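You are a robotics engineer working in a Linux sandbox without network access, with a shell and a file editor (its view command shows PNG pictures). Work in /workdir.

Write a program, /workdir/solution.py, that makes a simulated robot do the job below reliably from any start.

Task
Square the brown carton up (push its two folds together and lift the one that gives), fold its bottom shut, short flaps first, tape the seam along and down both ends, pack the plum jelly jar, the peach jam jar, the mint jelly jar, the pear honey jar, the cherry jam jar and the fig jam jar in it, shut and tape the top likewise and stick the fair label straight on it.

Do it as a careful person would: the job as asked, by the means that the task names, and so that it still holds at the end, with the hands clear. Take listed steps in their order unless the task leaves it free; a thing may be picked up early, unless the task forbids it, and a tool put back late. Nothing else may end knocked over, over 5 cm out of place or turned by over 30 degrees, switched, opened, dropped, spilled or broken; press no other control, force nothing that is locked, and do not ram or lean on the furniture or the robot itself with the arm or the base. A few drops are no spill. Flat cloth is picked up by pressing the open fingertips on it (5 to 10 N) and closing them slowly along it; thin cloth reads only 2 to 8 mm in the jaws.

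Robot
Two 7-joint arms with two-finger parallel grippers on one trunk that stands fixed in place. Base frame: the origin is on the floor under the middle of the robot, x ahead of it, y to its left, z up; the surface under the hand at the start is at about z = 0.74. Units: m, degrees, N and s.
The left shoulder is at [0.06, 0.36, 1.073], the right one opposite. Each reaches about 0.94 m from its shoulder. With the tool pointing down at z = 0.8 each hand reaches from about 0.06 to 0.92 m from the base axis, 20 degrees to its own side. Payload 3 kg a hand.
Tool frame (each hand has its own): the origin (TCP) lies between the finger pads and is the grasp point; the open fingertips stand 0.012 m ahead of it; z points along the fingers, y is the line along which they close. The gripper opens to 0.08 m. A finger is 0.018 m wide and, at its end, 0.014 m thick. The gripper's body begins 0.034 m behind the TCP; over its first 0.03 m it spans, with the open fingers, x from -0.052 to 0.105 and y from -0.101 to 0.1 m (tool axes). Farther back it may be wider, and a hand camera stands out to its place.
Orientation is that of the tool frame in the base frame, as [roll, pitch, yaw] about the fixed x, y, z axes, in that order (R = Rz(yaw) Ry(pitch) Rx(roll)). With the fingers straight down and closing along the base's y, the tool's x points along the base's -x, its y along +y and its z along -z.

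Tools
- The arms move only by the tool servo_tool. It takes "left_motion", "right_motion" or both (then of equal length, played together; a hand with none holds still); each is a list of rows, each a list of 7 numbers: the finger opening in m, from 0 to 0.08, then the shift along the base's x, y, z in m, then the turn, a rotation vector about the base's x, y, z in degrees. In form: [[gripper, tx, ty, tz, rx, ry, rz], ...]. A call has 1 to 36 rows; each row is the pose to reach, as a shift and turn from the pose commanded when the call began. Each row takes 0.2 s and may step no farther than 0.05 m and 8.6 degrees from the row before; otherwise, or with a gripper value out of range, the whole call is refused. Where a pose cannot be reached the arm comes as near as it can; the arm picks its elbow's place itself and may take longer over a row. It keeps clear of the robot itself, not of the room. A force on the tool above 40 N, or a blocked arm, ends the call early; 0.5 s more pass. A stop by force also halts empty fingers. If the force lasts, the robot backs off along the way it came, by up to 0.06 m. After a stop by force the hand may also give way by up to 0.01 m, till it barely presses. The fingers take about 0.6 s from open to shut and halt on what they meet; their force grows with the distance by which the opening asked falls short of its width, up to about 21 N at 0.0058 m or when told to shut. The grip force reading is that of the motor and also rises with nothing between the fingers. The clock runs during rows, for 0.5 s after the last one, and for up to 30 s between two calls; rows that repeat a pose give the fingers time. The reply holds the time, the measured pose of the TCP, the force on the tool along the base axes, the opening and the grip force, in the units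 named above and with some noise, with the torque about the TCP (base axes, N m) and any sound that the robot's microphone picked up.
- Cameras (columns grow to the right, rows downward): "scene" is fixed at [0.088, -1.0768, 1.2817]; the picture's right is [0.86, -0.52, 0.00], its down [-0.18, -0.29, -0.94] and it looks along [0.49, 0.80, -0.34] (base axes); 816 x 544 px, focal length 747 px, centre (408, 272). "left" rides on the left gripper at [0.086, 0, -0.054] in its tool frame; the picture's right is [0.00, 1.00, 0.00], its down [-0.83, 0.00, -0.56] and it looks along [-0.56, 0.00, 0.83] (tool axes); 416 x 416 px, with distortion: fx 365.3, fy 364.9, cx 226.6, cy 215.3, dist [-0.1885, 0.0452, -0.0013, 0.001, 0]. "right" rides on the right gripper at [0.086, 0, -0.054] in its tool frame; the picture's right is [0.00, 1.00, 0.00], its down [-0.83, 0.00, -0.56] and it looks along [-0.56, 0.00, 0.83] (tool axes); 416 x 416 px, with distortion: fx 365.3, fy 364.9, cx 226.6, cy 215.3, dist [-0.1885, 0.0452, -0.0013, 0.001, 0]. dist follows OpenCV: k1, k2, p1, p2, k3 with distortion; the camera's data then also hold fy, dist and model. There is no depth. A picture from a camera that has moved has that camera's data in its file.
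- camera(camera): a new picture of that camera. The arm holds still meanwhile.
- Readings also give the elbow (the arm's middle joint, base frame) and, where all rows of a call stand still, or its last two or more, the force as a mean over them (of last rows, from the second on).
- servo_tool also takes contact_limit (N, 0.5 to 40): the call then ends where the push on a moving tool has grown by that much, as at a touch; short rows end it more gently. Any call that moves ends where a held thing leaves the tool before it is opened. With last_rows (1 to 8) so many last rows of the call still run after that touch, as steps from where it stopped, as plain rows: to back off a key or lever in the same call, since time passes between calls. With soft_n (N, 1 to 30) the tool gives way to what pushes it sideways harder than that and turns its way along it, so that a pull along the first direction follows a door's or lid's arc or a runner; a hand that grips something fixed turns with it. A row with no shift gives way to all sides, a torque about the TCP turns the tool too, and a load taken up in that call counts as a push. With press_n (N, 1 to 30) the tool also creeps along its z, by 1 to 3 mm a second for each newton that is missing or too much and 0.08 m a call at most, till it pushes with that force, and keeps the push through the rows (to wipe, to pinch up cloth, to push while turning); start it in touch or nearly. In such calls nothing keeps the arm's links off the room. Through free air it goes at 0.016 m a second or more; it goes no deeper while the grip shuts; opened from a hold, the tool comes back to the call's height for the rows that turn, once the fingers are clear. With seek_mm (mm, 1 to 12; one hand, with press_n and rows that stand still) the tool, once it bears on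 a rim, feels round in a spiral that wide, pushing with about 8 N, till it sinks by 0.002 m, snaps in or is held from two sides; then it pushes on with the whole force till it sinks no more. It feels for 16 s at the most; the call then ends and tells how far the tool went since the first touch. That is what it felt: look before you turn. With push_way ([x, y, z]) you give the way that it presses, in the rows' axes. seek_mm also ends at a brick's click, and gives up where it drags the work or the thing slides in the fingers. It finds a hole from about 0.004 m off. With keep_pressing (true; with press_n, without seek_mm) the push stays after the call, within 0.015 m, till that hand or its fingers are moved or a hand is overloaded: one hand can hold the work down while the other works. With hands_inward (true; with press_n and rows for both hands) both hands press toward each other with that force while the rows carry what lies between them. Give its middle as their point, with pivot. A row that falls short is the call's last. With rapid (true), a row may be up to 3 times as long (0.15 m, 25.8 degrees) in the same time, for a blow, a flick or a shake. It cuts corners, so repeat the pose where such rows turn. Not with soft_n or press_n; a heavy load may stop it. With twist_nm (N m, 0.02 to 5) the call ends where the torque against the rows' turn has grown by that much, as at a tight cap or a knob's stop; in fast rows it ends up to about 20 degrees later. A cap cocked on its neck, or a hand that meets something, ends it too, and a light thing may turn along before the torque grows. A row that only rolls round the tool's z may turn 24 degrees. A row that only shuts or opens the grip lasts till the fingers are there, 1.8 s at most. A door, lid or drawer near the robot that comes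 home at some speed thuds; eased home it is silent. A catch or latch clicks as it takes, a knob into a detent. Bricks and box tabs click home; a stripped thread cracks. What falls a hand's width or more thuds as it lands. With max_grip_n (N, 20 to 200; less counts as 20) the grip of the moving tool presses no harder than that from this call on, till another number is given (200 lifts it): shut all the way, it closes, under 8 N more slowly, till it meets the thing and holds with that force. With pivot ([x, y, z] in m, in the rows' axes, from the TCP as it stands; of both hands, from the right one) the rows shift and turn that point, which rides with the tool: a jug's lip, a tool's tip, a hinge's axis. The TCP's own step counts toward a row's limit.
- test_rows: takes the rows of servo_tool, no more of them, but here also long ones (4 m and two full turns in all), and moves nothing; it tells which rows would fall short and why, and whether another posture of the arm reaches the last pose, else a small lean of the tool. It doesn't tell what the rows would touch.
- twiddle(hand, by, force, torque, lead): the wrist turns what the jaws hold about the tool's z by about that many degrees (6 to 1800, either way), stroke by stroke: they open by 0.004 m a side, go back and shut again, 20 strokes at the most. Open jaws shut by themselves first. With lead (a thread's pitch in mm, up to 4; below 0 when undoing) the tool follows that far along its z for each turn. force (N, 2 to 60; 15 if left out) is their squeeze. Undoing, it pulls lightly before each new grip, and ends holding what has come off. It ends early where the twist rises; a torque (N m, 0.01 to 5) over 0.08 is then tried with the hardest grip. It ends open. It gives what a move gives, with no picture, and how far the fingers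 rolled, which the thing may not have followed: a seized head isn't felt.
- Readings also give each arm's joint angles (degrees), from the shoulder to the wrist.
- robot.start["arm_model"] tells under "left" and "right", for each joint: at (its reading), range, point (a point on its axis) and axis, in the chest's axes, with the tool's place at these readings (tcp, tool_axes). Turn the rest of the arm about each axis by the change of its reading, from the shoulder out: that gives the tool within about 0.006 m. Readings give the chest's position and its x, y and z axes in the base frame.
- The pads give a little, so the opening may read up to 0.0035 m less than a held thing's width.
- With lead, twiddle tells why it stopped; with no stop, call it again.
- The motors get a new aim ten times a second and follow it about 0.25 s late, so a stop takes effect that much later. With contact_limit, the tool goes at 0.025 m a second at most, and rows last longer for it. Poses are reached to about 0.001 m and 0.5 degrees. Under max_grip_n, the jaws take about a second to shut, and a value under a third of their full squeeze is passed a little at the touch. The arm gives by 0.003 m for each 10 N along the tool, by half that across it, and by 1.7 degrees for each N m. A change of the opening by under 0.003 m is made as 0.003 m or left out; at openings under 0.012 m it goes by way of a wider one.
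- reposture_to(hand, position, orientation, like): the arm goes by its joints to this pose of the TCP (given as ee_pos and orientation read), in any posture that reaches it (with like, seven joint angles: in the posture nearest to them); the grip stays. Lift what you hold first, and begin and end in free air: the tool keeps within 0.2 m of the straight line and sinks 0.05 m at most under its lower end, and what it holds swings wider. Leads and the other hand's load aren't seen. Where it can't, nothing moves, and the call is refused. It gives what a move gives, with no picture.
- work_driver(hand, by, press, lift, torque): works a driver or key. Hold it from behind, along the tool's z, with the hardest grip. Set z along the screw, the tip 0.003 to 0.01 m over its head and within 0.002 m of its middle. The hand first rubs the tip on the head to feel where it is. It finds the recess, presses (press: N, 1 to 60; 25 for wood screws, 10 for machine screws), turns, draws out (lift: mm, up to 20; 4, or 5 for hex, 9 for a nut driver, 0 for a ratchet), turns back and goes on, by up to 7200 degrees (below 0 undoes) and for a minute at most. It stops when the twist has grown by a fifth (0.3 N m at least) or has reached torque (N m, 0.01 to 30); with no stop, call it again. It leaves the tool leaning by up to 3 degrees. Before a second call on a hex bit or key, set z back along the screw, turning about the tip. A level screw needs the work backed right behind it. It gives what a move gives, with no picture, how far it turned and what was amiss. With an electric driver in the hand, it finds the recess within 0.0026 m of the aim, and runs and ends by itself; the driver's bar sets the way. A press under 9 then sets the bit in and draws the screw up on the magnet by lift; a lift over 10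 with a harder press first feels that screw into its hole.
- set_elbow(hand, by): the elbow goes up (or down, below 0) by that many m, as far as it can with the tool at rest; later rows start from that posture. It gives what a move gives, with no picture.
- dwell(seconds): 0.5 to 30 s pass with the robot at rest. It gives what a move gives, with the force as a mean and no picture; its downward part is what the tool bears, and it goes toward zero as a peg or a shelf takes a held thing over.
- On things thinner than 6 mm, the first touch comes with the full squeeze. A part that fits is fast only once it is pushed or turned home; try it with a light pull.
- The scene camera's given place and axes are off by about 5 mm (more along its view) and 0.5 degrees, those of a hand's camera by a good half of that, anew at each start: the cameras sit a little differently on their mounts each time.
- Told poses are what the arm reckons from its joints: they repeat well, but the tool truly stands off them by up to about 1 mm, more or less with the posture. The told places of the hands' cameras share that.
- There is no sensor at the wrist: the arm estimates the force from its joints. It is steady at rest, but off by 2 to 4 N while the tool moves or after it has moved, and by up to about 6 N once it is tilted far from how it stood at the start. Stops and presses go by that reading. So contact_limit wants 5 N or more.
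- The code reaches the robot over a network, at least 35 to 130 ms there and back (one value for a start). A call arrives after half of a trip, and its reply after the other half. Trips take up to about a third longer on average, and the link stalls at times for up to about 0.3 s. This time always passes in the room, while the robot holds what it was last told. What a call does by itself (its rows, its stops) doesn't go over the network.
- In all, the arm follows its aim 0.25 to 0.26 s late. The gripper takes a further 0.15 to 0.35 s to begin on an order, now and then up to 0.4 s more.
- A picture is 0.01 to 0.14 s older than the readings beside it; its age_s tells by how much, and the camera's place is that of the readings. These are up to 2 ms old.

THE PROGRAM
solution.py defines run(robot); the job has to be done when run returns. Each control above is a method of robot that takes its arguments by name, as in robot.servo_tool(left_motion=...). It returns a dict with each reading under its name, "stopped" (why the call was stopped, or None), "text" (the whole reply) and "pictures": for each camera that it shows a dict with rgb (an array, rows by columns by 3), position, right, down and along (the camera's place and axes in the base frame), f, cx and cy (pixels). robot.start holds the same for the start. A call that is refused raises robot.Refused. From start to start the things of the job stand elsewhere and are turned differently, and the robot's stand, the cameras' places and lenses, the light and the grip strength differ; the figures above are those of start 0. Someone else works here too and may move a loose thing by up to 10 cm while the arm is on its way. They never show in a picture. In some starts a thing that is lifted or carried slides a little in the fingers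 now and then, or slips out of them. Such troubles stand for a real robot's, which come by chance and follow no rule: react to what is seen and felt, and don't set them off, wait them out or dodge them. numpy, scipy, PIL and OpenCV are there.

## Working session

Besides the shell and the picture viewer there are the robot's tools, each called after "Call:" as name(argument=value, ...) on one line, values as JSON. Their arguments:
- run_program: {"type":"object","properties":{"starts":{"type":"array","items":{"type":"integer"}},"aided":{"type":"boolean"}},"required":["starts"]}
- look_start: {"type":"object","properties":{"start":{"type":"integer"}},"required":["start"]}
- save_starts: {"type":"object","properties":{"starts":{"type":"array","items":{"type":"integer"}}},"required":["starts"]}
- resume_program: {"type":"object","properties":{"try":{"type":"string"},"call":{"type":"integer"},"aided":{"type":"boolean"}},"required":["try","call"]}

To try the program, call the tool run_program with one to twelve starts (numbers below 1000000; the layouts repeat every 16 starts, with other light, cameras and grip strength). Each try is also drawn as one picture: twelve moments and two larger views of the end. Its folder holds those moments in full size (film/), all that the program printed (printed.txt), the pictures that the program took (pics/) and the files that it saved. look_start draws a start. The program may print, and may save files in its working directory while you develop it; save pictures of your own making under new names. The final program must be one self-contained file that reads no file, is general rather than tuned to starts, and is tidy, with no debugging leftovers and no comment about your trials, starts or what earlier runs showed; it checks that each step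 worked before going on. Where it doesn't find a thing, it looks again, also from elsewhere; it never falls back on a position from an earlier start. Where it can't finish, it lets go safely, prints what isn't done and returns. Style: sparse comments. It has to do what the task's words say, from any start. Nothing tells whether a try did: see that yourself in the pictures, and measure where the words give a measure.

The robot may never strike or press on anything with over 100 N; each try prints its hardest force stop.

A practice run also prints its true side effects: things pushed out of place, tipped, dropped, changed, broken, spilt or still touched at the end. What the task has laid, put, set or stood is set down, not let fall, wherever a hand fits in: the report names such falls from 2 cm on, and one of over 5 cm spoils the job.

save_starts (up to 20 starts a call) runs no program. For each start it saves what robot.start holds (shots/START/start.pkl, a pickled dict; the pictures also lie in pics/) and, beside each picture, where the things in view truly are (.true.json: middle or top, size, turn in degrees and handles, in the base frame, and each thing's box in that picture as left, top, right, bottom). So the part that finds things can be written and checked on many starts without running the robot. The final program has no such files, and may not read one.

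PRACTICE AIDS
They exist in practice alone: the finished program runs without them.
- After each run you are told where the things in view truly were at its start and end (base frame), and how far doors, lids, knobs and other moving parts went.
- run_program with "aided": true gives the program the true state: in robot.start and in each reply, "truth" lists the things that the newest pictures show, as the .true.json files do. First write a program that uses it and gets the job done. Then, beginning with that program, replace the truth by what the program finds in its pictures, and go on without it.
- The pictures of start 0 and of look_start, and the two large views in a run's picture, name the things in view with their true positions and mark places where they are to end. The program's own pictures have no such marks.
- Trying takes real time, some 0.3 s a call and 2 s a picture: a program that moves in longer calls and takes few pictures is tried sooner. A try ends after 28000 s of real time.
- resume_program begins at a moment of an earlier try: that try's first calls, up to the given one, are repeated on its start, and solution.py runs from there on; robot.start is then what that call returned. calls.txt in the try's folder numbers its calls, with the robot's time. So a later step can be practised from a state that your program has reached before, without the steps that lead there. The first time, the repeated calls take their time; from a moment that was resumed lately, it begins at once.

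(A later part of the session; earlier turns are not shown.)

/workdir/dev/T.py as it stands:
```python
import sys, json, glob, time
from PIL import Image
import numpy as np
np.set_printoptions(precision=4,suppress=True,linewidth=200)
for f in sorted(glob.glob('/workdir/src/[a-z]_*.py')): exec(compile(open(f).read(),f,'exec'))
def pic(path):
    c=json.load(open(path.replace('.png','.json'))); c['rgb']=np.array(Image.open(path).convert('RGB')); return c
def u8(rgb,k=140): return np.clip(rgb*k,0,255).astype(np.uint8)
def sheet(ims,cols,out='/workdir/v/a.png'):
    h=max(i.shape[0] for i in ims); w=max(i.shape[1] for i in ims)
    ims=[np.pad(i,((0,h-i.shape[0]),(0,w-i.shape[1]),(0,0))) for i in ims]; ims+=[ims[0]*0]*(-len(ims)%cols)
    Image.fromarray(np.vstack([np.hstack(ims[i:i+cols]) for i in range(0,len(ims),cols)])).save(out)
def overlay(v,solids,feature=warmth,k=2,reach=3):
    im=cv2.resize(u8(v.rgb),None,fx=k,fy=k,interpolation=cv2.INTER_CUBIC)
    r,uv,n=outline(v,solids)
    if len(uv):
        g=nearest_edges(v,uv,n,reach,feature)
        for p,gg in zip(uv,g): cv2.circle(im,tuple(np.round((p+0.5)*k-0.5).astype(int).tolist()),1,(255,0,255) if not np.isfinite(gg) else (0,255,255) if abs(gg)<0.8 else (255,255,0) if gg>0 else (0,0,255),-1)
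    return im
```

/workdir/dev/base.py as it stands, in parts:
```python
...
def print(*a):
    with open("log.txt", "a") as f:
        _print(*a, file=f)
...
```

Call:
run_program(starts=[240,241,242,243,244,245,246,247,248,249])

```text
start 240: the program ran to its end; ended at 872 s after 457 calls; force stops 0; side effects: none; picture: runs/101_start240/film.png
truly, at the start (base frame, m): brown carton middle [0.719, 0.002, 0.742], turned -93.0 degrees; plum jelly jar middle [0.672, 0.185, 0.772], turned -42.0 degrees; brown carton inside top [0.679, 0.004, 0.816], turned -93.0 degrees; peach jam jar middle [0.768, 0.168, 0.772], turned -33.0 degrees; mint jelly jar middle [0.875, 0.124, 0.772], turned -79.0 degrees; pear honey jar middle [0.666, -0.368, 0.772], turned -82.0 degrees; cherry jam jar middle [0.765, -0.307, 0.772], turned -82.0 degrees; fig jam jar middle [0.758, -0.384, 0.772], turned -98.0 degrees; fair label middle [0.89, 0.277, 0.815], turned -66.0 degrees; brown carton left bottom flap middle [0.642, 0.039, 0.748], turned to 0.0 degrees (shut 90.0, open 0.0); brown carton front bottom flap middle [0.636, 0.006, 0.742], turned to 0.0 degrees (shut 90.0, open 0.0); brown carton left wall middle [0.72, 0.035, 0.748], turned to 2.0 degrees (shut 90.0, open 0.0); brown carton right bottom flap middle [0.632, -0.171, 0.744], turned to -0.0 degrees (shut 90.0, open 0.0); brown carton left top flap middle [0.799, 0.031, 0.748], turned to 0.0 degrees (shut 90.0, open 0.0); brown carton back bottom flap middle [0.63, -0.139, 0.751], turned to 0.0 degrees (shut 90.0, open 0.0); brown carton front top flap middle [0.801, -0.002, 0.742], turned to 0.0 degrees (shut 90.0, open 0.0)
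truly, at the end (base frame, m): brown carton middle [0.665, -0.173, 0.787], turned 172.0 degrees; fair label middle [0.67, -0.133, 0.835], turned -98.0 degrees; red tape gun middle [0.731, -0.516, 0.769], turned -7.0 degrees; brown carton front top flap middle [0.671, -0.136, 0.833], turned to 90.2 degrees (shut 90.0, open 0.0)
truly, parts that move: brown carton left bottom flap turns from 90 (shut) to 0 (open) degrees: 0 at the start, 0 to 156.7 on the way, 89.7 at the end; brown carton front bottom flap turns from 90 (shut) to 0 (open) degrees: 0 at the start, -2.6 to 90.4 on the way, 90 at the end; brown carton left wall turns from 90 (shut) to 0 (open) degrees: 2 at the start, 2 to 91.7 on the way, 87.3 at the end; brown carton right bottom flap turns from 90 (shut) to 0 (open) degrees: -0 at the start, -0 to 154 on the way, 89.7 at the end; brown carton left top flap turns from 90 (shut) to 0 (open) degrees: 0 at the start, -102.8 to 95.9 on the way, 89.9 at the end; brown carton back bottom flap turns from 90 (shut) to 0 (open) degrees: 0 at the start, -6.4 to 90.4 on the way, 90 at the end; brown carton front top flap turns from 90 (shut) to 0 (open) degrees: 0 at the start, -114.9 to 90.3 on the way, 90.2 at the end; brown carton back wall turns from 90 (shut) to 0 (open) degrees: 178 at the start, 45 to 178 on the way, 92.7 at the end

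start 241: the program ran to its end; ended at 912 s after 488 calls; force stops 0; side effects: none; picture: runs/101_start241/film.png
truly, at the start (base frame, m): brown carton middle [0.713, -0.048, 0.742], turned -100.0 degrees; plum jelly jar middle [0.63, 0.162, 0.772], turned -56.0 degrees; brown carton inside top [0.674, -0.041, 0.816], turned -100.0 degrees; peach jam jar middle [0.731, 0.165, 0.772], turned -32.0 degrees; mint jelly jar middle [0.911, 0.106, 0.772], turned -48.0 degrees; pear honey jar middle [0.666, -0.329, 0.772], turned -147.0 degrees; cherry jam jar middle [0.75, -0.342, 0.772], turned -90.0 degrees; fig jam jar middle [0.853, -0.341, 0.772], turned -105.0 degrees; fair label middle [0.645, 0.315, 0.815], turned -107.0 degrees; brown carton right bottom flap middle [0.605, -0.209, 0.744], turned to -0.0 degrees (shut 90.0, open 0.0); brown carton back bottom flap middle [0.606, -0.176, 0.751], turned to 0.0 degrees (shut 90.0, open 0.0); label feeder middle [0.677, 0.305, 0.777], turned -107.0 degrees; brown carton back wall middle [0.688, -0.19, 0.751], turned to 178.0 degrees (shut 90.0, open 0.0); brown carton left bottom flap middle [0.641, -0.002, 0.748], turned to 0.0 degrees (shut 90.0, open 0.0); brown carton front bottom flap middle [0.631, -0.034, 0.742], turned to 0.0 degrees (shut 90.0, open 0.0); brown carton left wall middle [0.718, -0.016, 0.748], turned to 2.0 degrees (shut 90.0, open 0.0)
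truly, at the end (base frame, m): brown carton middle [0.679, -0.177, 0.787], turned 171.0 degrees; fair label middle [0.682, -0.136, 0.835], turned -99.0 degrees; label feeder middle [0.677, 0.305, 0.777], turned -107.0 degrees; brown carton front top flap middle [0.684, -0.14, 0.833], turned to 90.2 degrees (shut 90.0, open 0.0); red tape gun middle [0.832, -0.501, 0.769], turned -16.0 degrees; brown carton right top flap middle [0.618, -0.09, 0.829], turned to 89.9 degrees (shut 90.0, open 0.0)
truly, parts that move: brown carton right bottom flap turns from 90 (shut) to 0 (open) degrees: -0 at the start, -0.1 to 153.3 on the way, 89.7 at the end; brown carton back bottom flap turns from 90 (shut) to 0 (open) degrees: 0 at the start, -4.8 to 90.4 on the way, 90 at the end; brown carton back wall turns from 90 (shut) to 0 (open) degrees: 178 at the start, 45 to 178 on the way, 92.6 at the end; brown carton left bottom flap turns from 90 (shut) to 0 (open) degrees: 0 at the start, 0 to 154 on the way, 89.7 at the end; brown carton front bottom flap turns from 90 (shut) to 0 (open) degrees: 0 at the start, -1.4 to 90.4 on the way, 90 at the end; brown carton left wall turns from 90 (shut) to 0 (open) degrees: 2 at the start, 2 to 91.9 on the way, 87.4 at the end; brown carton back top flap turns from 90 (shut) to 0 (open) degrees: 0 at the start, -114.3 to 90.3 on the way, 90.2 at the end; brown carton left top flap turns from 90 (shut) to 0 (open) degrees: 0 at the start, -109 to 96.4 on the way, 89.9 at the end
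Trouble in taping the bottom: stopped in row 5 (right hand): the held thing left the tool; the commanded pose is now the measured one

start 242: the program ran to its end; ended at 936 s after 509 calls; force stops 1, the hardest at 40 N; side effects: none; picture: runs/101_start242/film.png
truly, at the start (base frame, m): brown carton middle [0.685, -0.031, 0.742], turned -81.0 degrees; plum jelly jar middle [0.648, 0.153, 0.772], turned -34.0 degrees; brown carton inside top [0.646, -0.037, 0.816], turned -81.0 degrees; peach jam jar middle [0.764, 0.15, 0.772], turned -50.0 degrees; mint jelly jar middle [0.853, 0.153, 0.772], turned -96.0 degrees; pear honey jar middle [0.644, -0.349, 0.772], turned -134.0 degrees; cherry jam jar middle [0.747, -0.308, 0.772], turned -104.0 degrees; fig jam jar middle [0.859, -0.341, 0.772], turned -105.0 degrees; fair label middle [0.7, 0.273, 0.815], turned -69.0 degrees; brown carton back bottom flap middle [0.626, -0.187, 0.751], turned to 0.0 degrees (shut 90.0, open 0.0); brown carton right bottom flap middle [0.635, -0.218, 0.744], turned to -0.0 degrees (shut 90.0, open 0.0); label feeder middle [0.73, 0.285, 0.777], turned -69.0 degrees; brown carton left bottom flap middle [0.603, -0.011, 0.748], turned to 0.0 degrees (shut 90.0, open 0.0); brown carton left wall middle [0.68, 0.002, 0.748], turned to 2.0 degrees (shut 90.0, open 0.0); brown carton back wall middle [0.708, -0.174, 0.751], turned to 178.0 degrees (shut 90.0, open 0.0); brown carton right wall middle [0.713, -0.206, 0.744], turned to 2.0 degrees (shut 90.0, open 0.0)
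truly, at the end (base frame, m): brown carton middle [0.666, -0.171, 0.787], turned 172.0 degrees; fair label middle [0.669, -0.13, 0.835], turned -98.0 degrees; label feeder middle [0.73, 0.285, 0.777], turned -69.0 degrees; brown carton front top flap middle [0.671, -0.134, 0.833], turned to 90.2 degrees (shut 90.0, open 0.0); red tape gun middle [0.818, -0.484, 0.769], turned 3.0 degrees
truly, parts that move: brown carton back bottom flap turns from 90 (shut) to 0 (open) degrees: 0 at the start, -5.4 to 90.4 on the way, 90 at the end; brown carton right bottom flap turns from 90 (shut) to 0 (open) degrees: -0 at the start, -0 to 153.5 on the way, 89.7 at the end; brown carton left bottom flap turns from 90 (shut) to 0 (open) degrees: 0 at the start, 0 to 153.1 on the way, 89.7 at the end; brown carton left wall turns from 90 (shut) to 0 (open) degrees: 2 at the start, 2 to 91.9 on the way, 87.4 at the end; brown carton back wall turns from 90 (shut) to 0 (open) degrees: 178 at the start, 45 to 178 on the way, 92.6 at the end; brown carton right wall turns from 90 (shut) to 0 (open) degrees: 2 at the start, 2 to 135 on the way, 87.4 at the end; brown carton front bottom flap turns from 90 (shut) to 0 (open) degrees: 0 at the start, -1.5 to 90.3 on the way, 90 at the end; brown carton back top flap turns from 90 (shut) to 0 (open) degrees: 0 at the start, -115.2 to 90.3 on the way, 90.2 at the end
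Trouble in packing the jars: a jar isn't where it was
Trouble in sticking the label on: stopped in row 15 (right hand): the force on the tool passed its limit at 40 N (the readings are from after the stop); the commanded pose is now the measured one

start 243: the program ran to its end; ended at 1096 s after 594 calls; force stops 1, the hardest at 40 N; side effects: none; picture: runs/101_start243/film.png
truly, at the start (base frame, m): brown carton middle [0.739, -0.021, 0.742], turned -103.0 degrees; plum jelly jar middle [0.649, 0.18, 0.772], turned -40.0 degrees; brown carton inside top [0.701, -0.012, 0.816], turned -103.0 degrees; peach jam jar middle [0.764, 0.143, 0.772], turned -53.0 degrees; mint jelly jar middle [0.873, 0.166, 0.772], turned -63.0 degrees; pear honey jar middle [0.631, -0.361, 0.772], turned -118.0 degrees; cherry jam jar middle [0.754, -0.315, 0.772], turned -97.0 degrees; fig jam jar middle [0.876, -0.304, 0.772], turned -99.0 degrees; fair label middle [0.773, 0.3, 0.815], turned -62.0 degrees; brown carton right bottom flap middle [0.622, -0.176, 0.744], turned to -0.0 degrees (shut 90.0, open 0.0); brown carton right wall middle [0.699, -0.194, 0.744], turned to 2.0 degrees (shut 90.0, open 0.0); label feeder middle [0.802, 0.316, 0.777], turned -62.0 degrees; brown carton back bottom flap middle [0.626, -0.143, 0.751], turned to 0.0 degrees (shut 90.0, open 0.0); brown carton back wall middle [0.706, -0.162, 0.751], turned to 178.0 degrees (shut 90.0, open 0.0); brown carton left bottom flap middle [0.67, 0.029, 0.748], turned to 0.0 degrees (shut 90.0, open 0.0); brown carton right top flap middle [0.776, -0.212, 0.744], turned to -0.0 degrees (shut 90.0, open 0.0)
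truly, at the end (base frame, m): brown carton middle [0.667, -0.172, 0.787], turned 173.0 degrees; fair label middle [0.67, -0.132, 0.835], turned -97.0 degrees; label feeder middle [0.802, 0.316, 0.777], turned -62.0 degrees; brown carton front top flap middle [0.671, -0.135, 0.833], turned to 90.2 degrees (shut 90.0, open 0.0); red tape gun middle [0.822, -0.506, 0.769], turned -9.0 degrees
truly, parts that move: brown carton right bottom flap turns from 90 (shut) to 0 (open) degrees: -0 at the start, -0.3 to 156.5 on the way, 89.7 at the end; brown carton right wall turns from 90 (shut) to 0 (open) degrees: 2 at the start, 2 to 135 on the way, 87.3 at the end; brown carton back bottom flap turns from 90 (shut) to 0 (open) degrees: 0 at the start, -5.6 to 90.5 on the way, 90 at the end; brown carton back wall turns from 90 (shut) to 0 (open) degrees: 178 at the start, 45 to 178 on the way, 92.7 at the end; brown carton left bottom flap turns from 90 (shut) to 0 (open) degrees: 0 at the start, 0 to 153.4 on the way, 89.7 at the end; brown carton right top flap turns from 90 (shut) to 0 (open) degrees: -0 at the start, -111.9 to 96.7 on the way, 89.9 at the end; brown carton back top flap turns from 90 (shut) to 0 (open) degrees: 0 at the start, -114.4 to 90.3 on the way, 90.2 at the end; brown carton front bottom flap turns from 90 (shut) to 0 (open) degrees: 0 at the start, -1.5 to 90.3 on the way, 90 at the end
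Trouble in making room round the carton: stopped in row 4 (right hand): the held thing left the tool; the commanded pose is now the measured one
Trouble in making room round the carton: a jar had fallen over
Trouble in packing the jars: stopped in row 4 (right hand): the held thing left the tool; the commanded pose is now the measured one
Trouble in sticking the label on: stopped in row 35 (right hand): the force on the tool passed its limit at 40 N (the readings are from after the stop); the commanded pose is now the measured one

start 244: the program ran to its end; ended at 871 s after 465 calls; force stops 0; side effects: none; picture: runs/101_start244/film.png
truly, at the start (base frame, m): brown carton middle [0.756, -0.047, 0.742], turned -83.0 degrees; plum jelly jar middle [0.643, 0.131, 0.772], turned -72.0 degrees; brown carton inside top [0.717, -0.052, 0.816], turned -83.0 degrees; peach jam jar middle [0.735, 0.136, 0.772], turned -49.0 degrees; mint jelly jar middle [0.846, 0.132, 0.772], turned -64.0 degrees; pear honey jar middle [0.632, -0.333, 0.772], turned -85.0 degrees; cherry jam jar middle [0.734, -0.338, 0.772], turned -129.0 degrees; fig jam jar middle [0.84, -0.372, 0.772], turned -98.0 degrees; fair label middle [0.774, 0.278, 0.815], turned -71.0 degrees; label feeder middle [0.805, 0.289, 0.777], turned -71.0 degrees; brown carton back bottom flap middle [0.692, -0.201, 0.751], turned to 0.0 degrees (shut 90.0, open 0.0); brown carton left bottom flap middle [0.674, -0.025, 0.748], turned to 0.0 degrees (shut 90.0, open 0.0); brown carton right bottom flap middle [0.7, -0.233, 0.744], turned to -0.0 degrees (shut 90.0, open 0.0); brown carton front bottom flap middle [0.674, -0.058, 0.742], turned to 0.0 degrees (shut 90.0, open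 0.0); brown carton left wall middle [0.752, -0.015, 0.748], turned to 2.0 degrees (shut 90.0, open 0.0); brown carton back wall middle [0.774, -0.191, 0.751], turned to 178.0 degrees (shut 90.0, open 0.0)
truly, at the end (base frame, m): brown carton middle [0.665, -0.175, 0.787], turned 171.0 degrees; fair label middle [0.668, -0.136, 0.835], turned -99.0 degrees; red tape gun middle [0.758, -0.496, 0.769], turned 1.0 degrees; label feeder middle [0.805, 0.289, 0.777], turned -70.0 degrees; brown carton front top flap middle [0.671, -0.139, 0.833], turned to 90.2 degrees (shut 90.0, open 0.0)
truly, parts that move: brown carton back bottom flap turns from 90 (shut) to 0 (open) degrees: 0 at the start, -5.2 to 90.4 on the way, 90 at the end; brown carton left bottom flap turns from 90 (shut) to 0 (open) degrees: 0 at the start, 0 to 154.5 on the way, 89.7 at the end; brown carton right bottom flap turns from 90 (shut) to 0 (open) degrees: -0 at the start, -0 to 154.7 on the way, 89.7 at the end; brown carton front bottom flap turns from 90 (shut) to 0 (open) degrees: 0 at the start, -1.5 to 90.4 on the way, 90 at the end; brown carton left wall turns from 90 (shut) to 0 (open) degrees: 2 at the start, 2 to 91.1 on the way, 87.4 at the end; brown carton back wall turns from 90 (shut) to 0 (open) degrees: 178 at the start, 45.5 to 178 on the way, 92.6 at the end; brown carton right wall turns from 90 (shut) to 0 (open) degrees: 2 at the start, 2 to 134.5 on the way, 87.4 at the end; brown carton left top flap turns from 90 (shut) to 0 (open) degrees: 0 at the start, -106.4 to 97.8 on the way, 89.9 at the end

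start 245: the program ran to its end; ended at 906 s after 473 calls; force stops 0; side effects: none; picture: runs/101_start245/film.png
truly, at the start (base frame, m): brown carton middle [0.68, -0.084, 0.742], turned -64.0 degrees; plum jelly jar middle [0.613, 0.165, 0.772], turned -62.0 degrees; brown carton inside top [0.645, -0.101, 0.816], turned -64.0 degrees; peach jam jar middle [0.698, 0.151, 0.772], turned -18.0 degrees; mint jelly jar middle [0.903, 0.121, 0.772], turned -97.0 degrees; pear honey jar middle [0.609, -0.306, 0.772], turned -130.0 degrees; cherry jam jar middle [0.739, -0.365, 0.772], turned -91.0 degrees; fig jam jar middle [0.857, -0.365, 0.772], turned -139.0 degrees; fair label middle [0.878, 0.289, 0.815], turned -111.0 degrees; brown carton back bottom flap middle [0.669, -0.25, 0.751], turned to 0.0 degrees (shut 90.0, open 0.0); brown carton front bottom flap middle [0.606, -0.119, 0.742], turned to 0.0 degrees (shut 90.0, open 0.0); brown carton right bottom flap middle [0.686, -0.278, 0.744], turned to -0.0 degrees (shut 90.0, open 0.0); brown carton left bottom flap middle [0.595, -0.088, 0.748], turned to 0.0 degrees (shut 90.0, open 0.0); label feeder middle [0.909, 0.277, 0.777], turned -111.0 degrees; brown carton back wall middle [0.743, -0.214, 0.751], turned to 178.0 degrees (shut 90.0, open 0.0); brown carton left top flap middle [0.737, -0.02, 0.748], turned to 0.0 degrees (shut 90.0, open 0.0)
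truly, at the end (base frame, m): brown carton middle [0.673, -0.172, 0.787], turned 171.0 degrees; fair label middle [0.677, -0.131, 0.835], turned -99.0 degrees; brown carton front top flap middle [0.679, -0.136, 0.833], turned to 90.2 degrees (shut 90.0, open 0.0); red tape gun middle [0.836, -0.49, 0.769], turned -2.0 degrees
truly, parts that move: brown carton back bottom flap turns from 90 (shut) to 0 (open) degrees: 0 at the start, -6 to 90.4 on the way, 90 at the end; brown carton front bottom flap turns from 90 (shut) to 0 (open) degrees: 0 at the start, -1.3 to 90.4 on the way, 90 at the end; brown carton right bottom flap turns from 90 (shut) to 0 (open) degrees: -0 at the start, -0 to 154.8 on the way, 89.7 at the end; brown carton left bottom flap turns from 90 (shut) to 0 (open) degrees: 0 at the start, 0 to 155.5 on the way, 89.7 at the end; brown carton back wall turns from 90 (shut) to 0 (open) degrees: 178 at the start, 45 to 178 on the way, 92.6 at the end; brown carton left top flap turns from 90 (shut) to 0 (open) degrees: 0 at the start, -107.5 to 96.3 on the way, 89.9 at the end; brown carton left wall turns from 90 (shut) to 0 (open) degrees: 2 at the start, 2 to 91.9 on the way, 87.4 at the end; brown carton back top flap turns from 90 (shut) to 0 (open) degrees: 0 at the start, -114.6 to 90.3 on the way, 90.2 at the end
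Trouble in making room round the carton: a jar isn't where it was

start 246: the program ran to its end; ended at 845 s after 454 calls; force stops 0; side effects: none; picture: runs/101_start246/film.png
truly, at the start (base frame, m): brown carton middle [0.735, -0.015, 0.742], turned -110.0 degrees; plum jelly jar middle [0.659, 0.165, 0.772], turned -35.0 degrees; brown carton inside top [0.698, -0.001, 0.816], turned -110.0 degrees; peach jam jar middle [0.758, 0.156, 0.772], turned -46.0 degrees; mint jelly jar middle [0.859, 0.127, 0.772], turned -89.0 degrees; pear honey jar middle [0.667, -0.365, 0.772], turned -140.0 degrees; cherry jam jar middle [0.748, -0.321, 0.772], turned -87.0 degrees; fig jam jar middle [0.861, -0.343, 0.772], turned -101.0 degrees; fair label middle [0.795, 0.289, 0.815], turned -72.0 degrees; brown carton right bottom flap middle [0.6, -0.154, 0.744], turned to -0.0 degrees (shut 90.0, open 0.0); brown carton back bottom flap middle [0.608, -0.122, 0.751], turned to 0.0 degrees (shut 90.0, open 0.0); brown carton right wall middle [0.674, -0.181, 0.744], turned to 2.0 degrees (shut 90.0, open 0.0); brown carton back wall middle [0.685, -0.151, 0.751], turned to 178.0 degrees (shut 90.0, open 0.0); brown carton right top flap middle [0.748, -0.209, 0.744], turned to -0.0 degrees (shut 90.0, open 0.0); brown carton back top flap middle [0.763, -0.179, 0.751], turned to 0.0 degrees (shut 90.0, open 0.0); brown carton left bottom flap middle [0.673, 0.043, 0.748], turned to 0.0 degrees (shut 90.0, open 0.0)
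truly, at the end (base frame, m): brown carton middle [0.669, -0.172, 0.787], turned 172.0 degrees; fair label middle [0.673, -0.131, 0.835], turned -98.0 degrees; label feeder middle [0.827, 0.3, 0.777], turned -72.0 degrees; brown carton front top flap middle [0.674, -0.135, 0.833], turned to 90.2 degrees (shut 90.0, open 0.0); red tape gun middle [0.824, -0.511, 0.769], turned -4.0 degrees
truly, parts that move: brown carton right bottom flap turns from 90 (shut) to 0 (open) degrees: -0 at the start, -0 to 156.4 on the way, 89.7 at the end; brown carton back bottom flap turns from 90 (shut) to 0 (open) degrees: 0 at the start, -5.9 to 90.5 on the way, 90 at the end; brown carton right wall turns from 90 (shut) to 0 (open) degrees: 2 at the start, 2 to 135 on the way, 87.3 at the end; brown carton back wall turns from 90 (shut) to 0 (open) degrees: 178 at the start, 45 to 178 on the way, 92.6 at the end; brown carton right top flap turns from 90 (shut) to 0 (open) degrees: -0 at the start, -109.1 to 95.4 on the way, 89.9 at the end; brown carton back top flap turns from 90 (shut) to 0 (open) degrees: 0 at the start, -115 to 90.3 on the way, 90.2 at the end; brown carton left bottom flap turns from 90 (shut) to 0 (open) degrees: 0 at the start, 0 to 154.3 on the way, 89.7 at the end; brown carton front bottom flap turns from 90 (shut) to 0 (open) degrees: 0 at the start, -2.1 to 90.4 on the way, 90 at the end

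start 247: the program ran to its end; ended at 886 s after 457 calls; force stops 0; side effects: none; picture: runs/101_start247/film.png
truly, at the start (base frame, m): brown carton middle [0.726, -0.035, 0.742], turned -90.0 degrees; plum jelly jar middle [0.649, 0.132, 0.772], turned -65.0 degrees; brown carton inside top [0.686, -0.035, 0.816], turned -90.0 degrees; peach jam jar middle [0.741, 0.133, 0.772], turned -45.0 degrees; mint jelly jar middle [0.841, 0.149, 0.772], turned -67.0 degrees; pear honey jar middle [0.606, -0.353, 0.772], turned -117.0 degrees; cherry jam jar middle [0.748, -0.326, 0.772], turned -94.0 degrees; fig jam jar middle [0.886, -0.322, 0.772], turned -131.0 degrees; fair label middle [0.809, 0.292, 0.815], turned -66.0 degrees; brown carton back bottom flap middle [0.643, -0.18, 0.751], turned to 0.0 degrees (shut 90.0, open 0.0); brown carton right bottom flap middle [0.647, -0.213, 0.744], turned to -0.0 degrees (shut 90.0, open 0.0); brown carton back wall middle [0.726, -0.18, 0.751], turned to 178.0 degrees (shut 90.0, open 0.0); brown carton front bottom flap middle [0.643, -0.035, 0.742], turned to 0.0 degrees (shut 90.0, open 0.0); brown carton left bottom flap middle [0.647, -0.002, 0.748], turned to 0.0 degrees (shut 90.0, open 0.0); brown carton back top flap middle [0.808, -0.18, 0.751], turned to 0.0 degrees (shut 90.0, open 0.0); brown carton left wall middle [0.726, -0.003, 0.748], turned to 2.0 degrees (shut 90.0, open 0.0)
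truly, at the end (base frame, m): brown carton middle [0.682, -0.178, 0.787], turned 171.0 degrees; fair label middle [0.685, -0.139, 0.835], turned -99.0 degrees; label feeder middle [0.839, 0.305, 0.777], turned -66.0 degrees; brown carton front top flap middle [0.688, -0.142, 0.833], turned to 90.2 degrees (shut 90.0, open 0.0); red tape gun middle [0.841, -0.507, 0.769], turned 17.0 degrees
truly, parts that move: brown carton back bottom flap turns from 90 (shut) to 0 (open) degrees: 0 at the start, -6.2 to 90.4 on the way, 90 at the end; brown carton right bottom flap turns from 90 (shut) to 0 (open) degrees: -0 at the start, -0.2 to 153 on the way, 89.7 at the end; brown carton back wall turns from 90 (shut) to 0 (open) degrees: 178 at the start, 45.3 to 178 on the way, 92.6 at the end; brown carton front bottom flap turns from 90 (shut) to 0 (open) degrees: 0 at the start, -2.1 to 90.4 on the way, 90 at the end; brown carton left bottom flap turns from 90 (shut) to 0 (open) degrees: 0 at the start, 0 to 154 on the way, 89.7 at the end; brown carton back top flap turns from 90 (shut) to 0 (open) degrees: 0 at the start, -113.6 to 90.3 on the way, 90.2 at the end; brown carton left wall turns from 90 (shut) to 0 (open) degrees: 2 at the start, 2 to 91.5 on the way, 87.4 at the end; brown carton left top flap turns from 90 (shut) to 0 (open) degrees: 0 at the start, -110.7 to 96.3 on the way, 89.9 at the end

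start 248: the program ran to its end; ended at 896 s after 455 calls; force stops 0; side effects: none; picture: runs/101_start248/film.png
truly, at the start (base frame, m): brown carton middle [0.712, -0.067, 0.742], turned -79.0 degrees; plum jelly jar middle [0.632, 0.163, 0.772], turned -55.0 degrees; brown carton inside top [0.673, -0.075, 0.816], turned -79.0 degrees; peach jam jar middle [0.744, 0.148, 0.772], turned -56.0 degrees; mint jelly jar middle [0.852, 0.136, 0.772], turned -85.0 degrees; pear honey jar middle [0.655, -0.356, 0.772], turned -138.0 degrees; cherry jam jar middle [0.755, -0.353, 0.772], turned -88.0 degrees; fig jam jar middle [0.898, -0.348, 0.772], turned -107.0 degrees; fair label middle [0.762, 0.269, 0.815], turned -70.0 degrees; label feeder middle [0.793, 0.28, 0.777], turned -70.0 degrees; brown carton back bottom flap middle [0.658, -0.225, 0.751], turned to 0.0 degrees (shut 90.0, open 0.0); brown carton right bottom flap middle [0.668, -0.256, 0.744], turned to -0.0 degrees (shut 90.0, open 0.0); brown carton back wall middle [0.739, -0.209, 0.751], turned to 178.0 degrees (shut 90.0, open 0.0); brown carton right wall middle [0.745, -0.242, 0.744], turned to 2.0 degrees (shut 90.0, open 0.0); brown carton front bottom flap middle [0.631, -0.083, 0.742], turned to 0.0 degrees (shut 90.0, open 0.0); brown carton left wall middle [0.705, -0.035, 0.748], turned to 2.0 degrees (shut 90.0, open 0.0)
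truly, at the end (base frame, m): brown carton middle [0.687, -0.177, 0.787], turned 171.0 degrees; fair label middle [0.688, -0.139, 0.835], turned -99.0 degrees; label feeder middle [0.793, 0.28, 0.777], turned -70.0 degrees; red tape gun middle [0.751, -0.522, 0.769], turned -17.0 degrees; brown carton front top flap middle [0.692, -0.141, 0.833], turned to 90.2 degrees (shut 90.0, open 0.0)
truly, parts that move: brown carton back bottom flap turns from 90 (shut) to 0 (open) degrees: 0 at the start, -6 to 90.4 on the way, 90 at the end; brown carton right bottom flap turns from 90 (shut) to 0 (open) degrees: -0 at the start, -0 to 154.2 on the way, 89.7 at the end; brown carton back wall turns from 90 (shut) to 0 (open) degrees: 178 at the start, 45 to 178 on the way, 92.7 at the end; brown carton right wall turns from 90 (shut) to 0 (open) degrees: 2 at the start, 2 to 135 on the way, 87.3 at the end; brown carton front bottom flap turns from 90 (shut) to 0 (open) degrees: 0 at the start, -1.5 to 90.3 on the way, 90 at the end; brown carton left wall turns from 90 (shut) to 0 (open) degrees: 2 at the start, 2 to 91.9 on the way, 87.3 at the end; brown carton left bottom flap turns from 90 (shut) to 0 (open) degrees: 0 at the start, 0 to 156.5 on the way, 89.7 at the end; brown carton left top flap turns from 90 (shut) to 0 (open) degrees: 0 at the start, -112.3 to 96.3 on the way, 89.9 at the end

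start 249: the program ran to its end; ended at 893 s after 478 calls; force stops 0; side effects: none; picture: runs/101_start249/film.png
truly, at the start (base frame, m): brown carton middle [0.75, -0.028, 0.742], turned -90.0 degrees; plum jelly jar middle [0.68, 0.143, 0.772], turned -65.0 degrees; brown carton inside top [0.71, -0.028, 0.816], turned -90.0 degrees; peach jam jar middle [0.766, 0.143, 0.772], turned -52.0 degrees; mint jelly jar middle [0.852, 0.143, 0.772], turned -74.0 degrees; pear honey jar middle [0.68, -0.343, 0.772], turned -120.0 degrees; cherry jam jar middle [0.766, -0.343, 0.772], turned -102.0 degrees; fig jam jar middle [0.852, -0.343, 0.772], turned -115.0 degrees; fair label middle [0.778, 0.27, 0.815], turned -90.0 degrees; label feeder middle [0.811, 0.27, 0.777], turned -90.0 degrees; brown carton left bottom flap middle [0.671, 0.005, 0.748], turned to 0.0 degrees (shut 90.0, open 0.0); brown carton left wall middle [0.75, 0.005, 0.748], turned to 2.0 degrees (shut 90.0, open 0.0); brown carton front bottom flap middle [0.667, -0.028, 0.742], turned to 0.0 degrees (shut 90.0, open 0.0); brown carton left top flap middle [0.829, 0.005, 0.748], turned to 0.0 degrees (shut 90.0, open 0.0)
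truly, at the end (base frame, m): brown carton middle [0.672, -0.174, 0.787], turned 171.0 degrees; fair label middle [0.674, -0.134, 0.835], turned -99.0 degrees; red tape gun middle [0.77, -0.475, 0.769], turned 0.0 degrees; label feeder middle [0.811, 0.27, 0.777], turned -90.0 degrees; brown carton front top flap middle [0.678, -0.137, 0.833], turned to 90.2 degrees (shut 90.0, open 0.0)
truly, parts that move: brown carton left bottom flap turns from 90 (shut) to 0 (open) degrees: 0 at the start, 0 to 155.5 on the way, 89.7 at the end; brown carton left wall turns from 90 (shut) to 0 (open) degrees: 2 at the start, 2 to 91.9 on the way, 87.4 at the end; brown carton front bottom flap turns from 90 (shut) to 0 (open) degrees: 0 at the start, -1.4 to 90.4 on the way, 90 at the end; brown carton left top flap turns from 90 (shut) to 0 (open) degrees: 0 at the start, -108.1 to 97.4 on the way, 89.9 at the end; brown carton right bottom flap turns from 90 (shut) to 0 (open) degrees: -0 at the start, -0 to 155.7 on the way, 89.8 at the end; brown carton front top flap turns from 90 (shut) to 0 (open) degrees: 0 at the start, -114.5 to 90.3 on the way, 90.2 at the end; brown carton back bottom flap turns from 90 (shut) to 0 (open) degrees: 0 at the start, -6 to 90.5 on the way, 90 at the end; brown carton back wall turns from 90 (shut) to 0 (open) degrees: 178 at the start, 45 to 178 on the way, 92.6 at the end
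Trouble in making room round the carton: stopped in row 3 (right hand): the held thing left the tool; the commanded pose is now the measured one
```

```bash
cd /workdir && cmp solution.py keep/sol_101.py && cmp solution.py runs/101_start240/solution.py && cat dev/check.py && (python dev/check.py 101 240,241,242,243,244 v/c1.png & python dev/check.py 101 245,246,247,248,249 v/c2.png; wait)
```

```text
import sys
exec(open('/workdir/dev/T.py').read())
import os,re
run=sys.argv[1]; starts=sys.argv[2].split(','); out=sys.argv[3]
ims=[]
for s in starts:
    d=f'/workdir/runs/{run}_start{s}/pics/'
    fs=sorted(glob.glob(d+'*.png'),key=lambda f:int(os.path.basename(f).split('_')[0]))
    info=[]
    for f in fs:
        if f.endswith('scene.png'): continue
        c=json.load(open(f.replace('.png','.json'))); p=np.array(c['position']); a=np.array(c['along'])
        info.append((f,p,a))
    def near(t,dist,tol=0.04): return [i for i,(f,p,a) in enumerate(info) if np.linalg.norm(p+a*dist-t)<tol]
    l=heading(-8); row=[]
    for up in (False,True):
        o=vec(0.68,-0.1,rim_height(up)-0.01)
        ends=[near(o+w*HALF_L*l,0.185,0.035) for w in (-1,1)]
        if up:
            k=max(i for i in near(vec(0.68,-0.1,rim_height(True)-0.025),0.48,0.03) if i<ends[0][0])
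            c=[i for i in near(vec(0.68,-0.1,rim_height(True)-0.025),0.48,0.03) if i<ends[0][0] and info[i][0].endswith('left.png')]
            best=max(c,key=lambda i:gingham(View(pic(info[i][0])).rgb[140:290,140:300]).sum() if i>first else 0)
            row.append(np.array(Image.open(info[best][0]).convert('RGB').crop((110,100,340,330)).resize((416,416),Image.BICUBIC)))
        else: first=ends[1][-1]
        row+=[np.array(Image.open(info[e[-1]][0]).convert('RGB')) for e in ends]
    row.append(np.array(Image.open(f'/workdir/runs/{run}_start{s}/film.png').convert('RGB').crop((200,740,420,960)).resize((416,416),Image.BICUBIC)))
    row=[cv2.resize(r,(300,300),interpolation=cv2.INTER_AREA) for r in row]
    cv2.putText(row[0],s,(5,25),0,0.8,(0,0,255),2)
    ims+=row
sheet(ims,6,out)
```

View /workdir/v/c1.png

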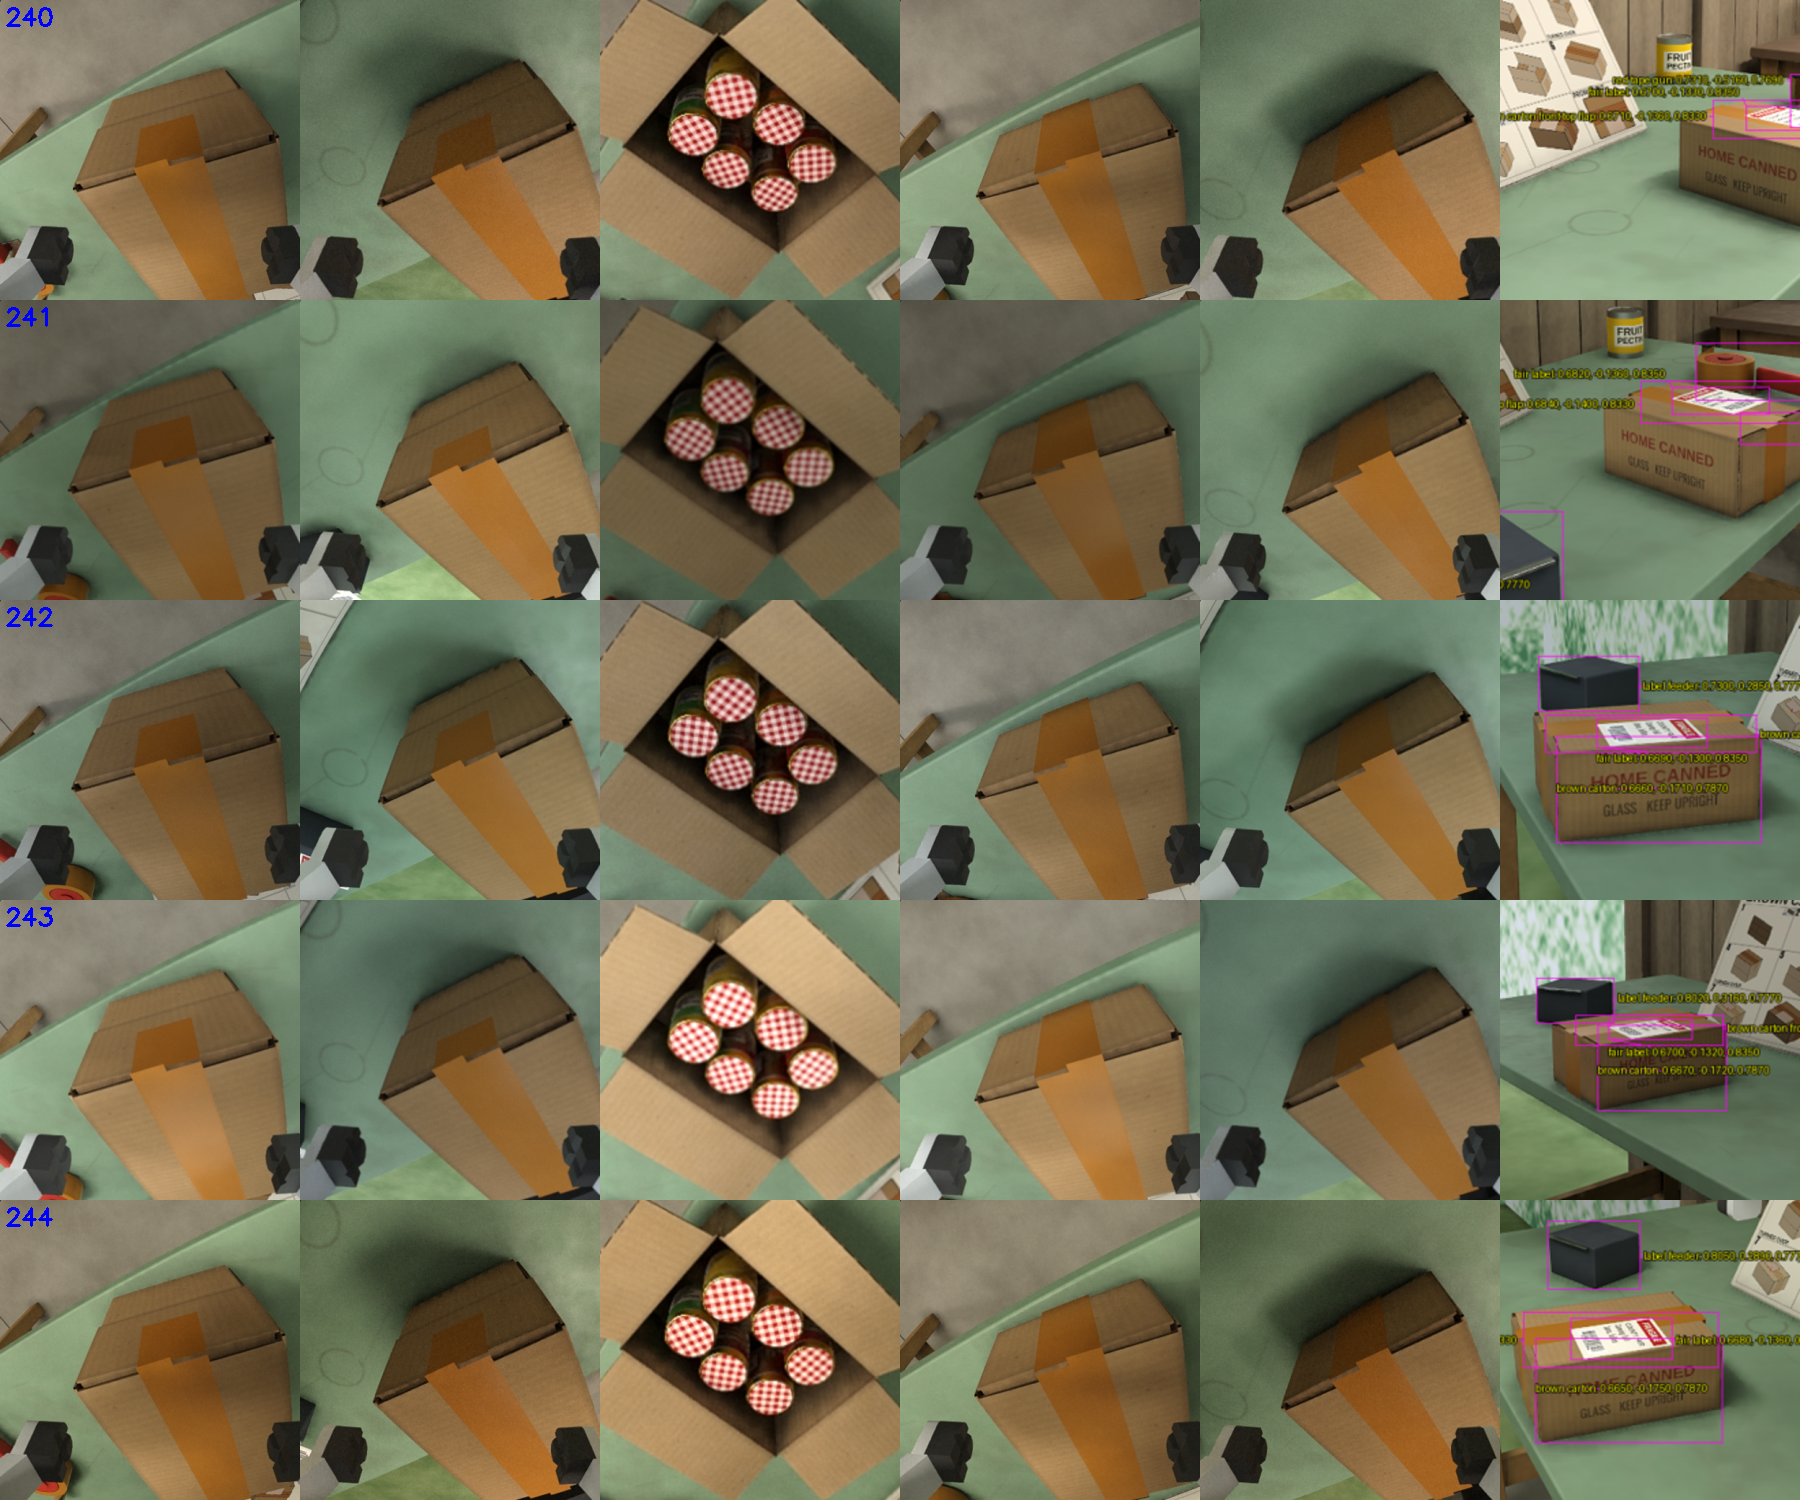

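View /workdir/v/c2.png

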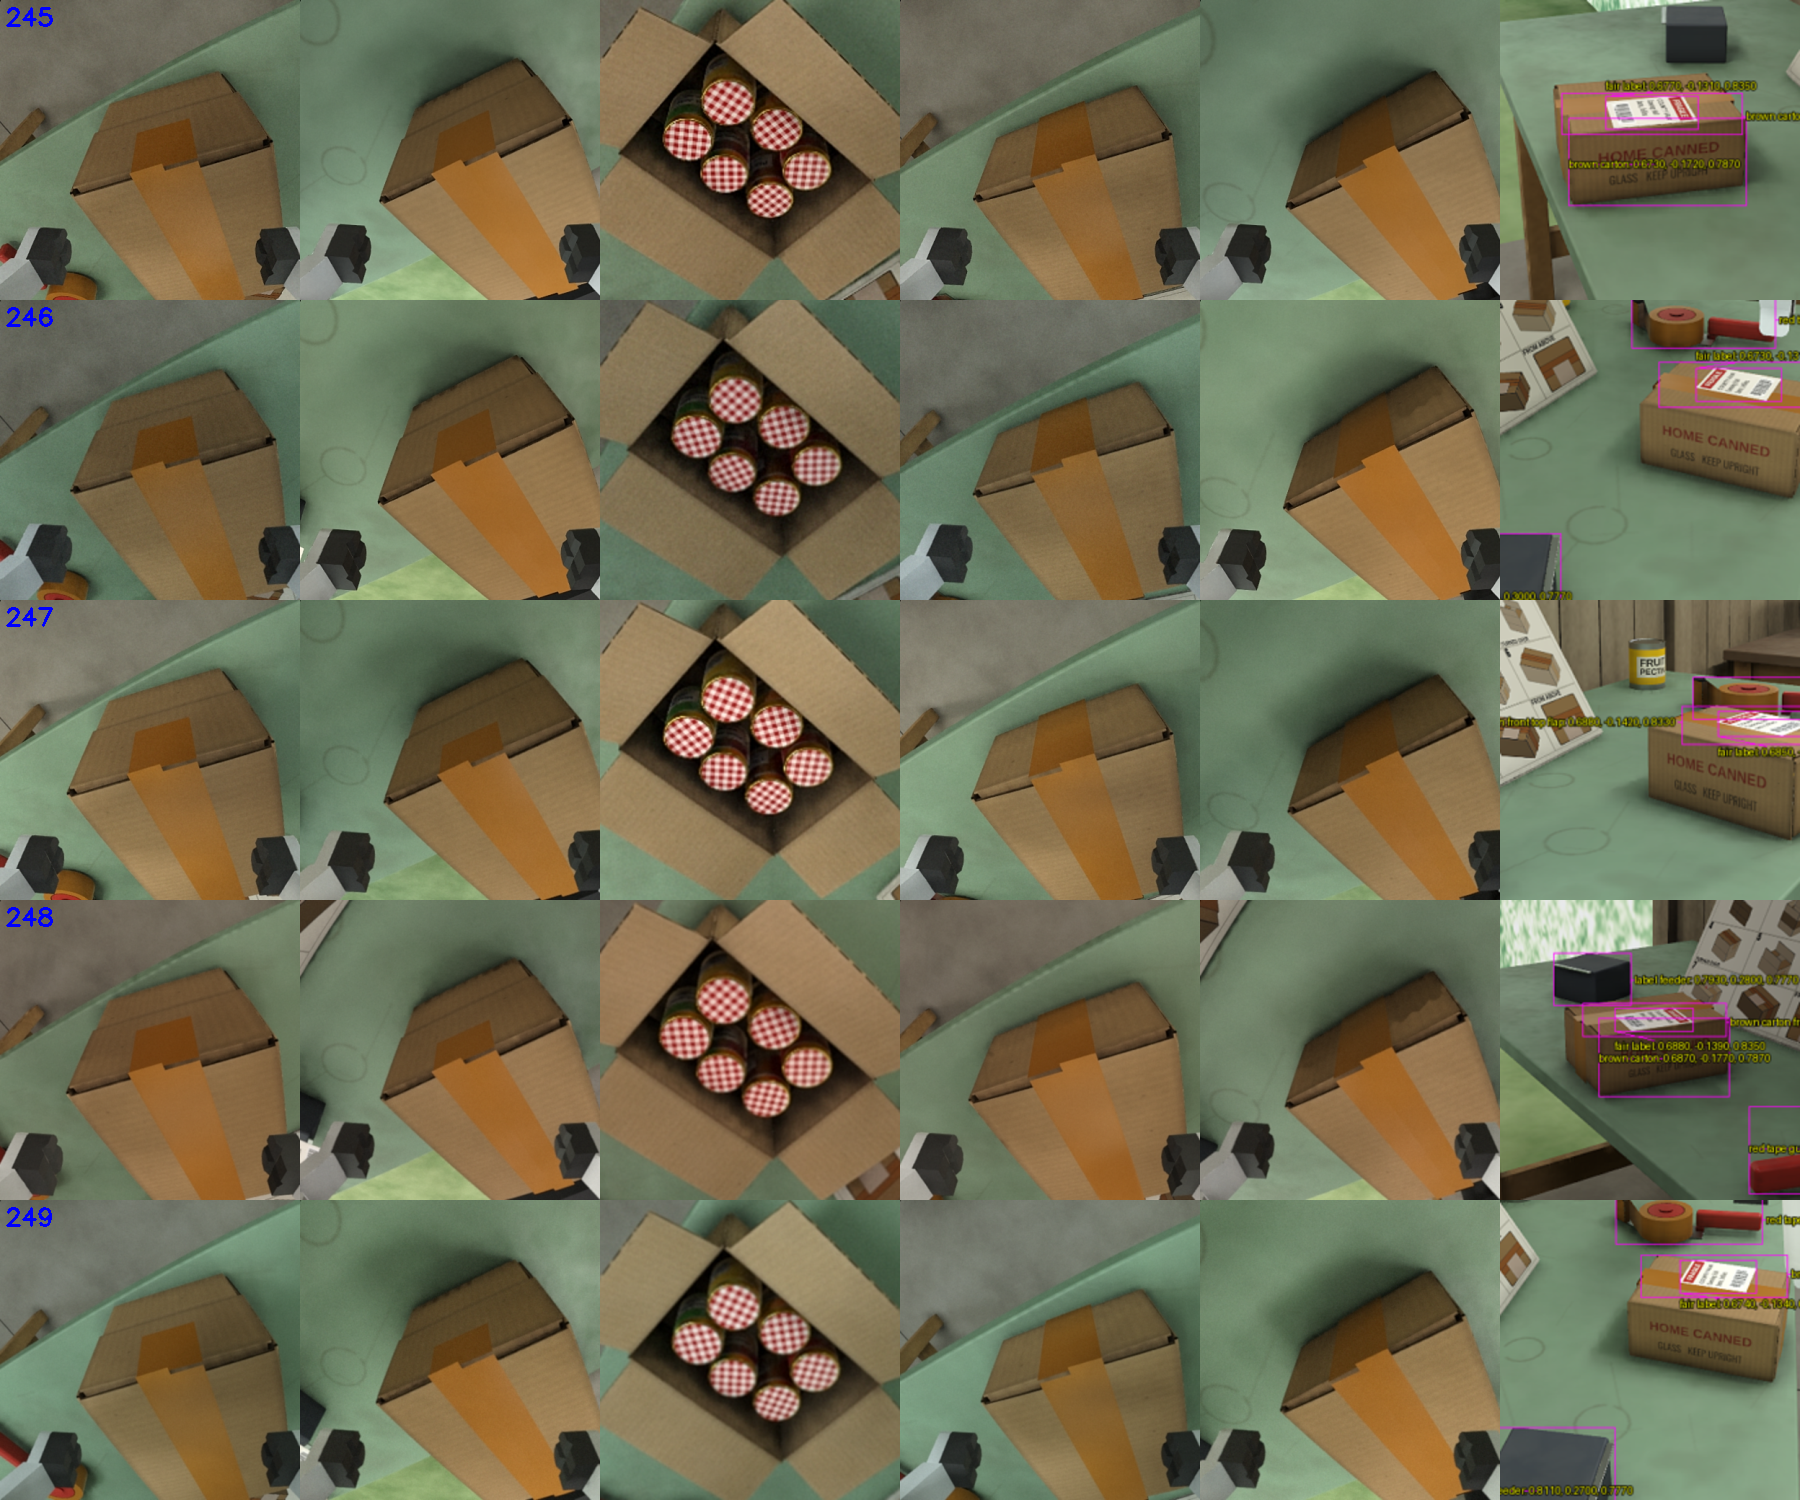

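```bash
cd /workdir && cmp solution.py keep/sol_101.py && echo same && python3 -c "import ast;ast.parse(open('solution.py').read());print('parses')" && wc -l solution.py && grep -nE "open\(|pickle|truth|imwrite|\.save\(|np\.load" solution.py | head
```

```text
same
parses
1576 solution.py
```

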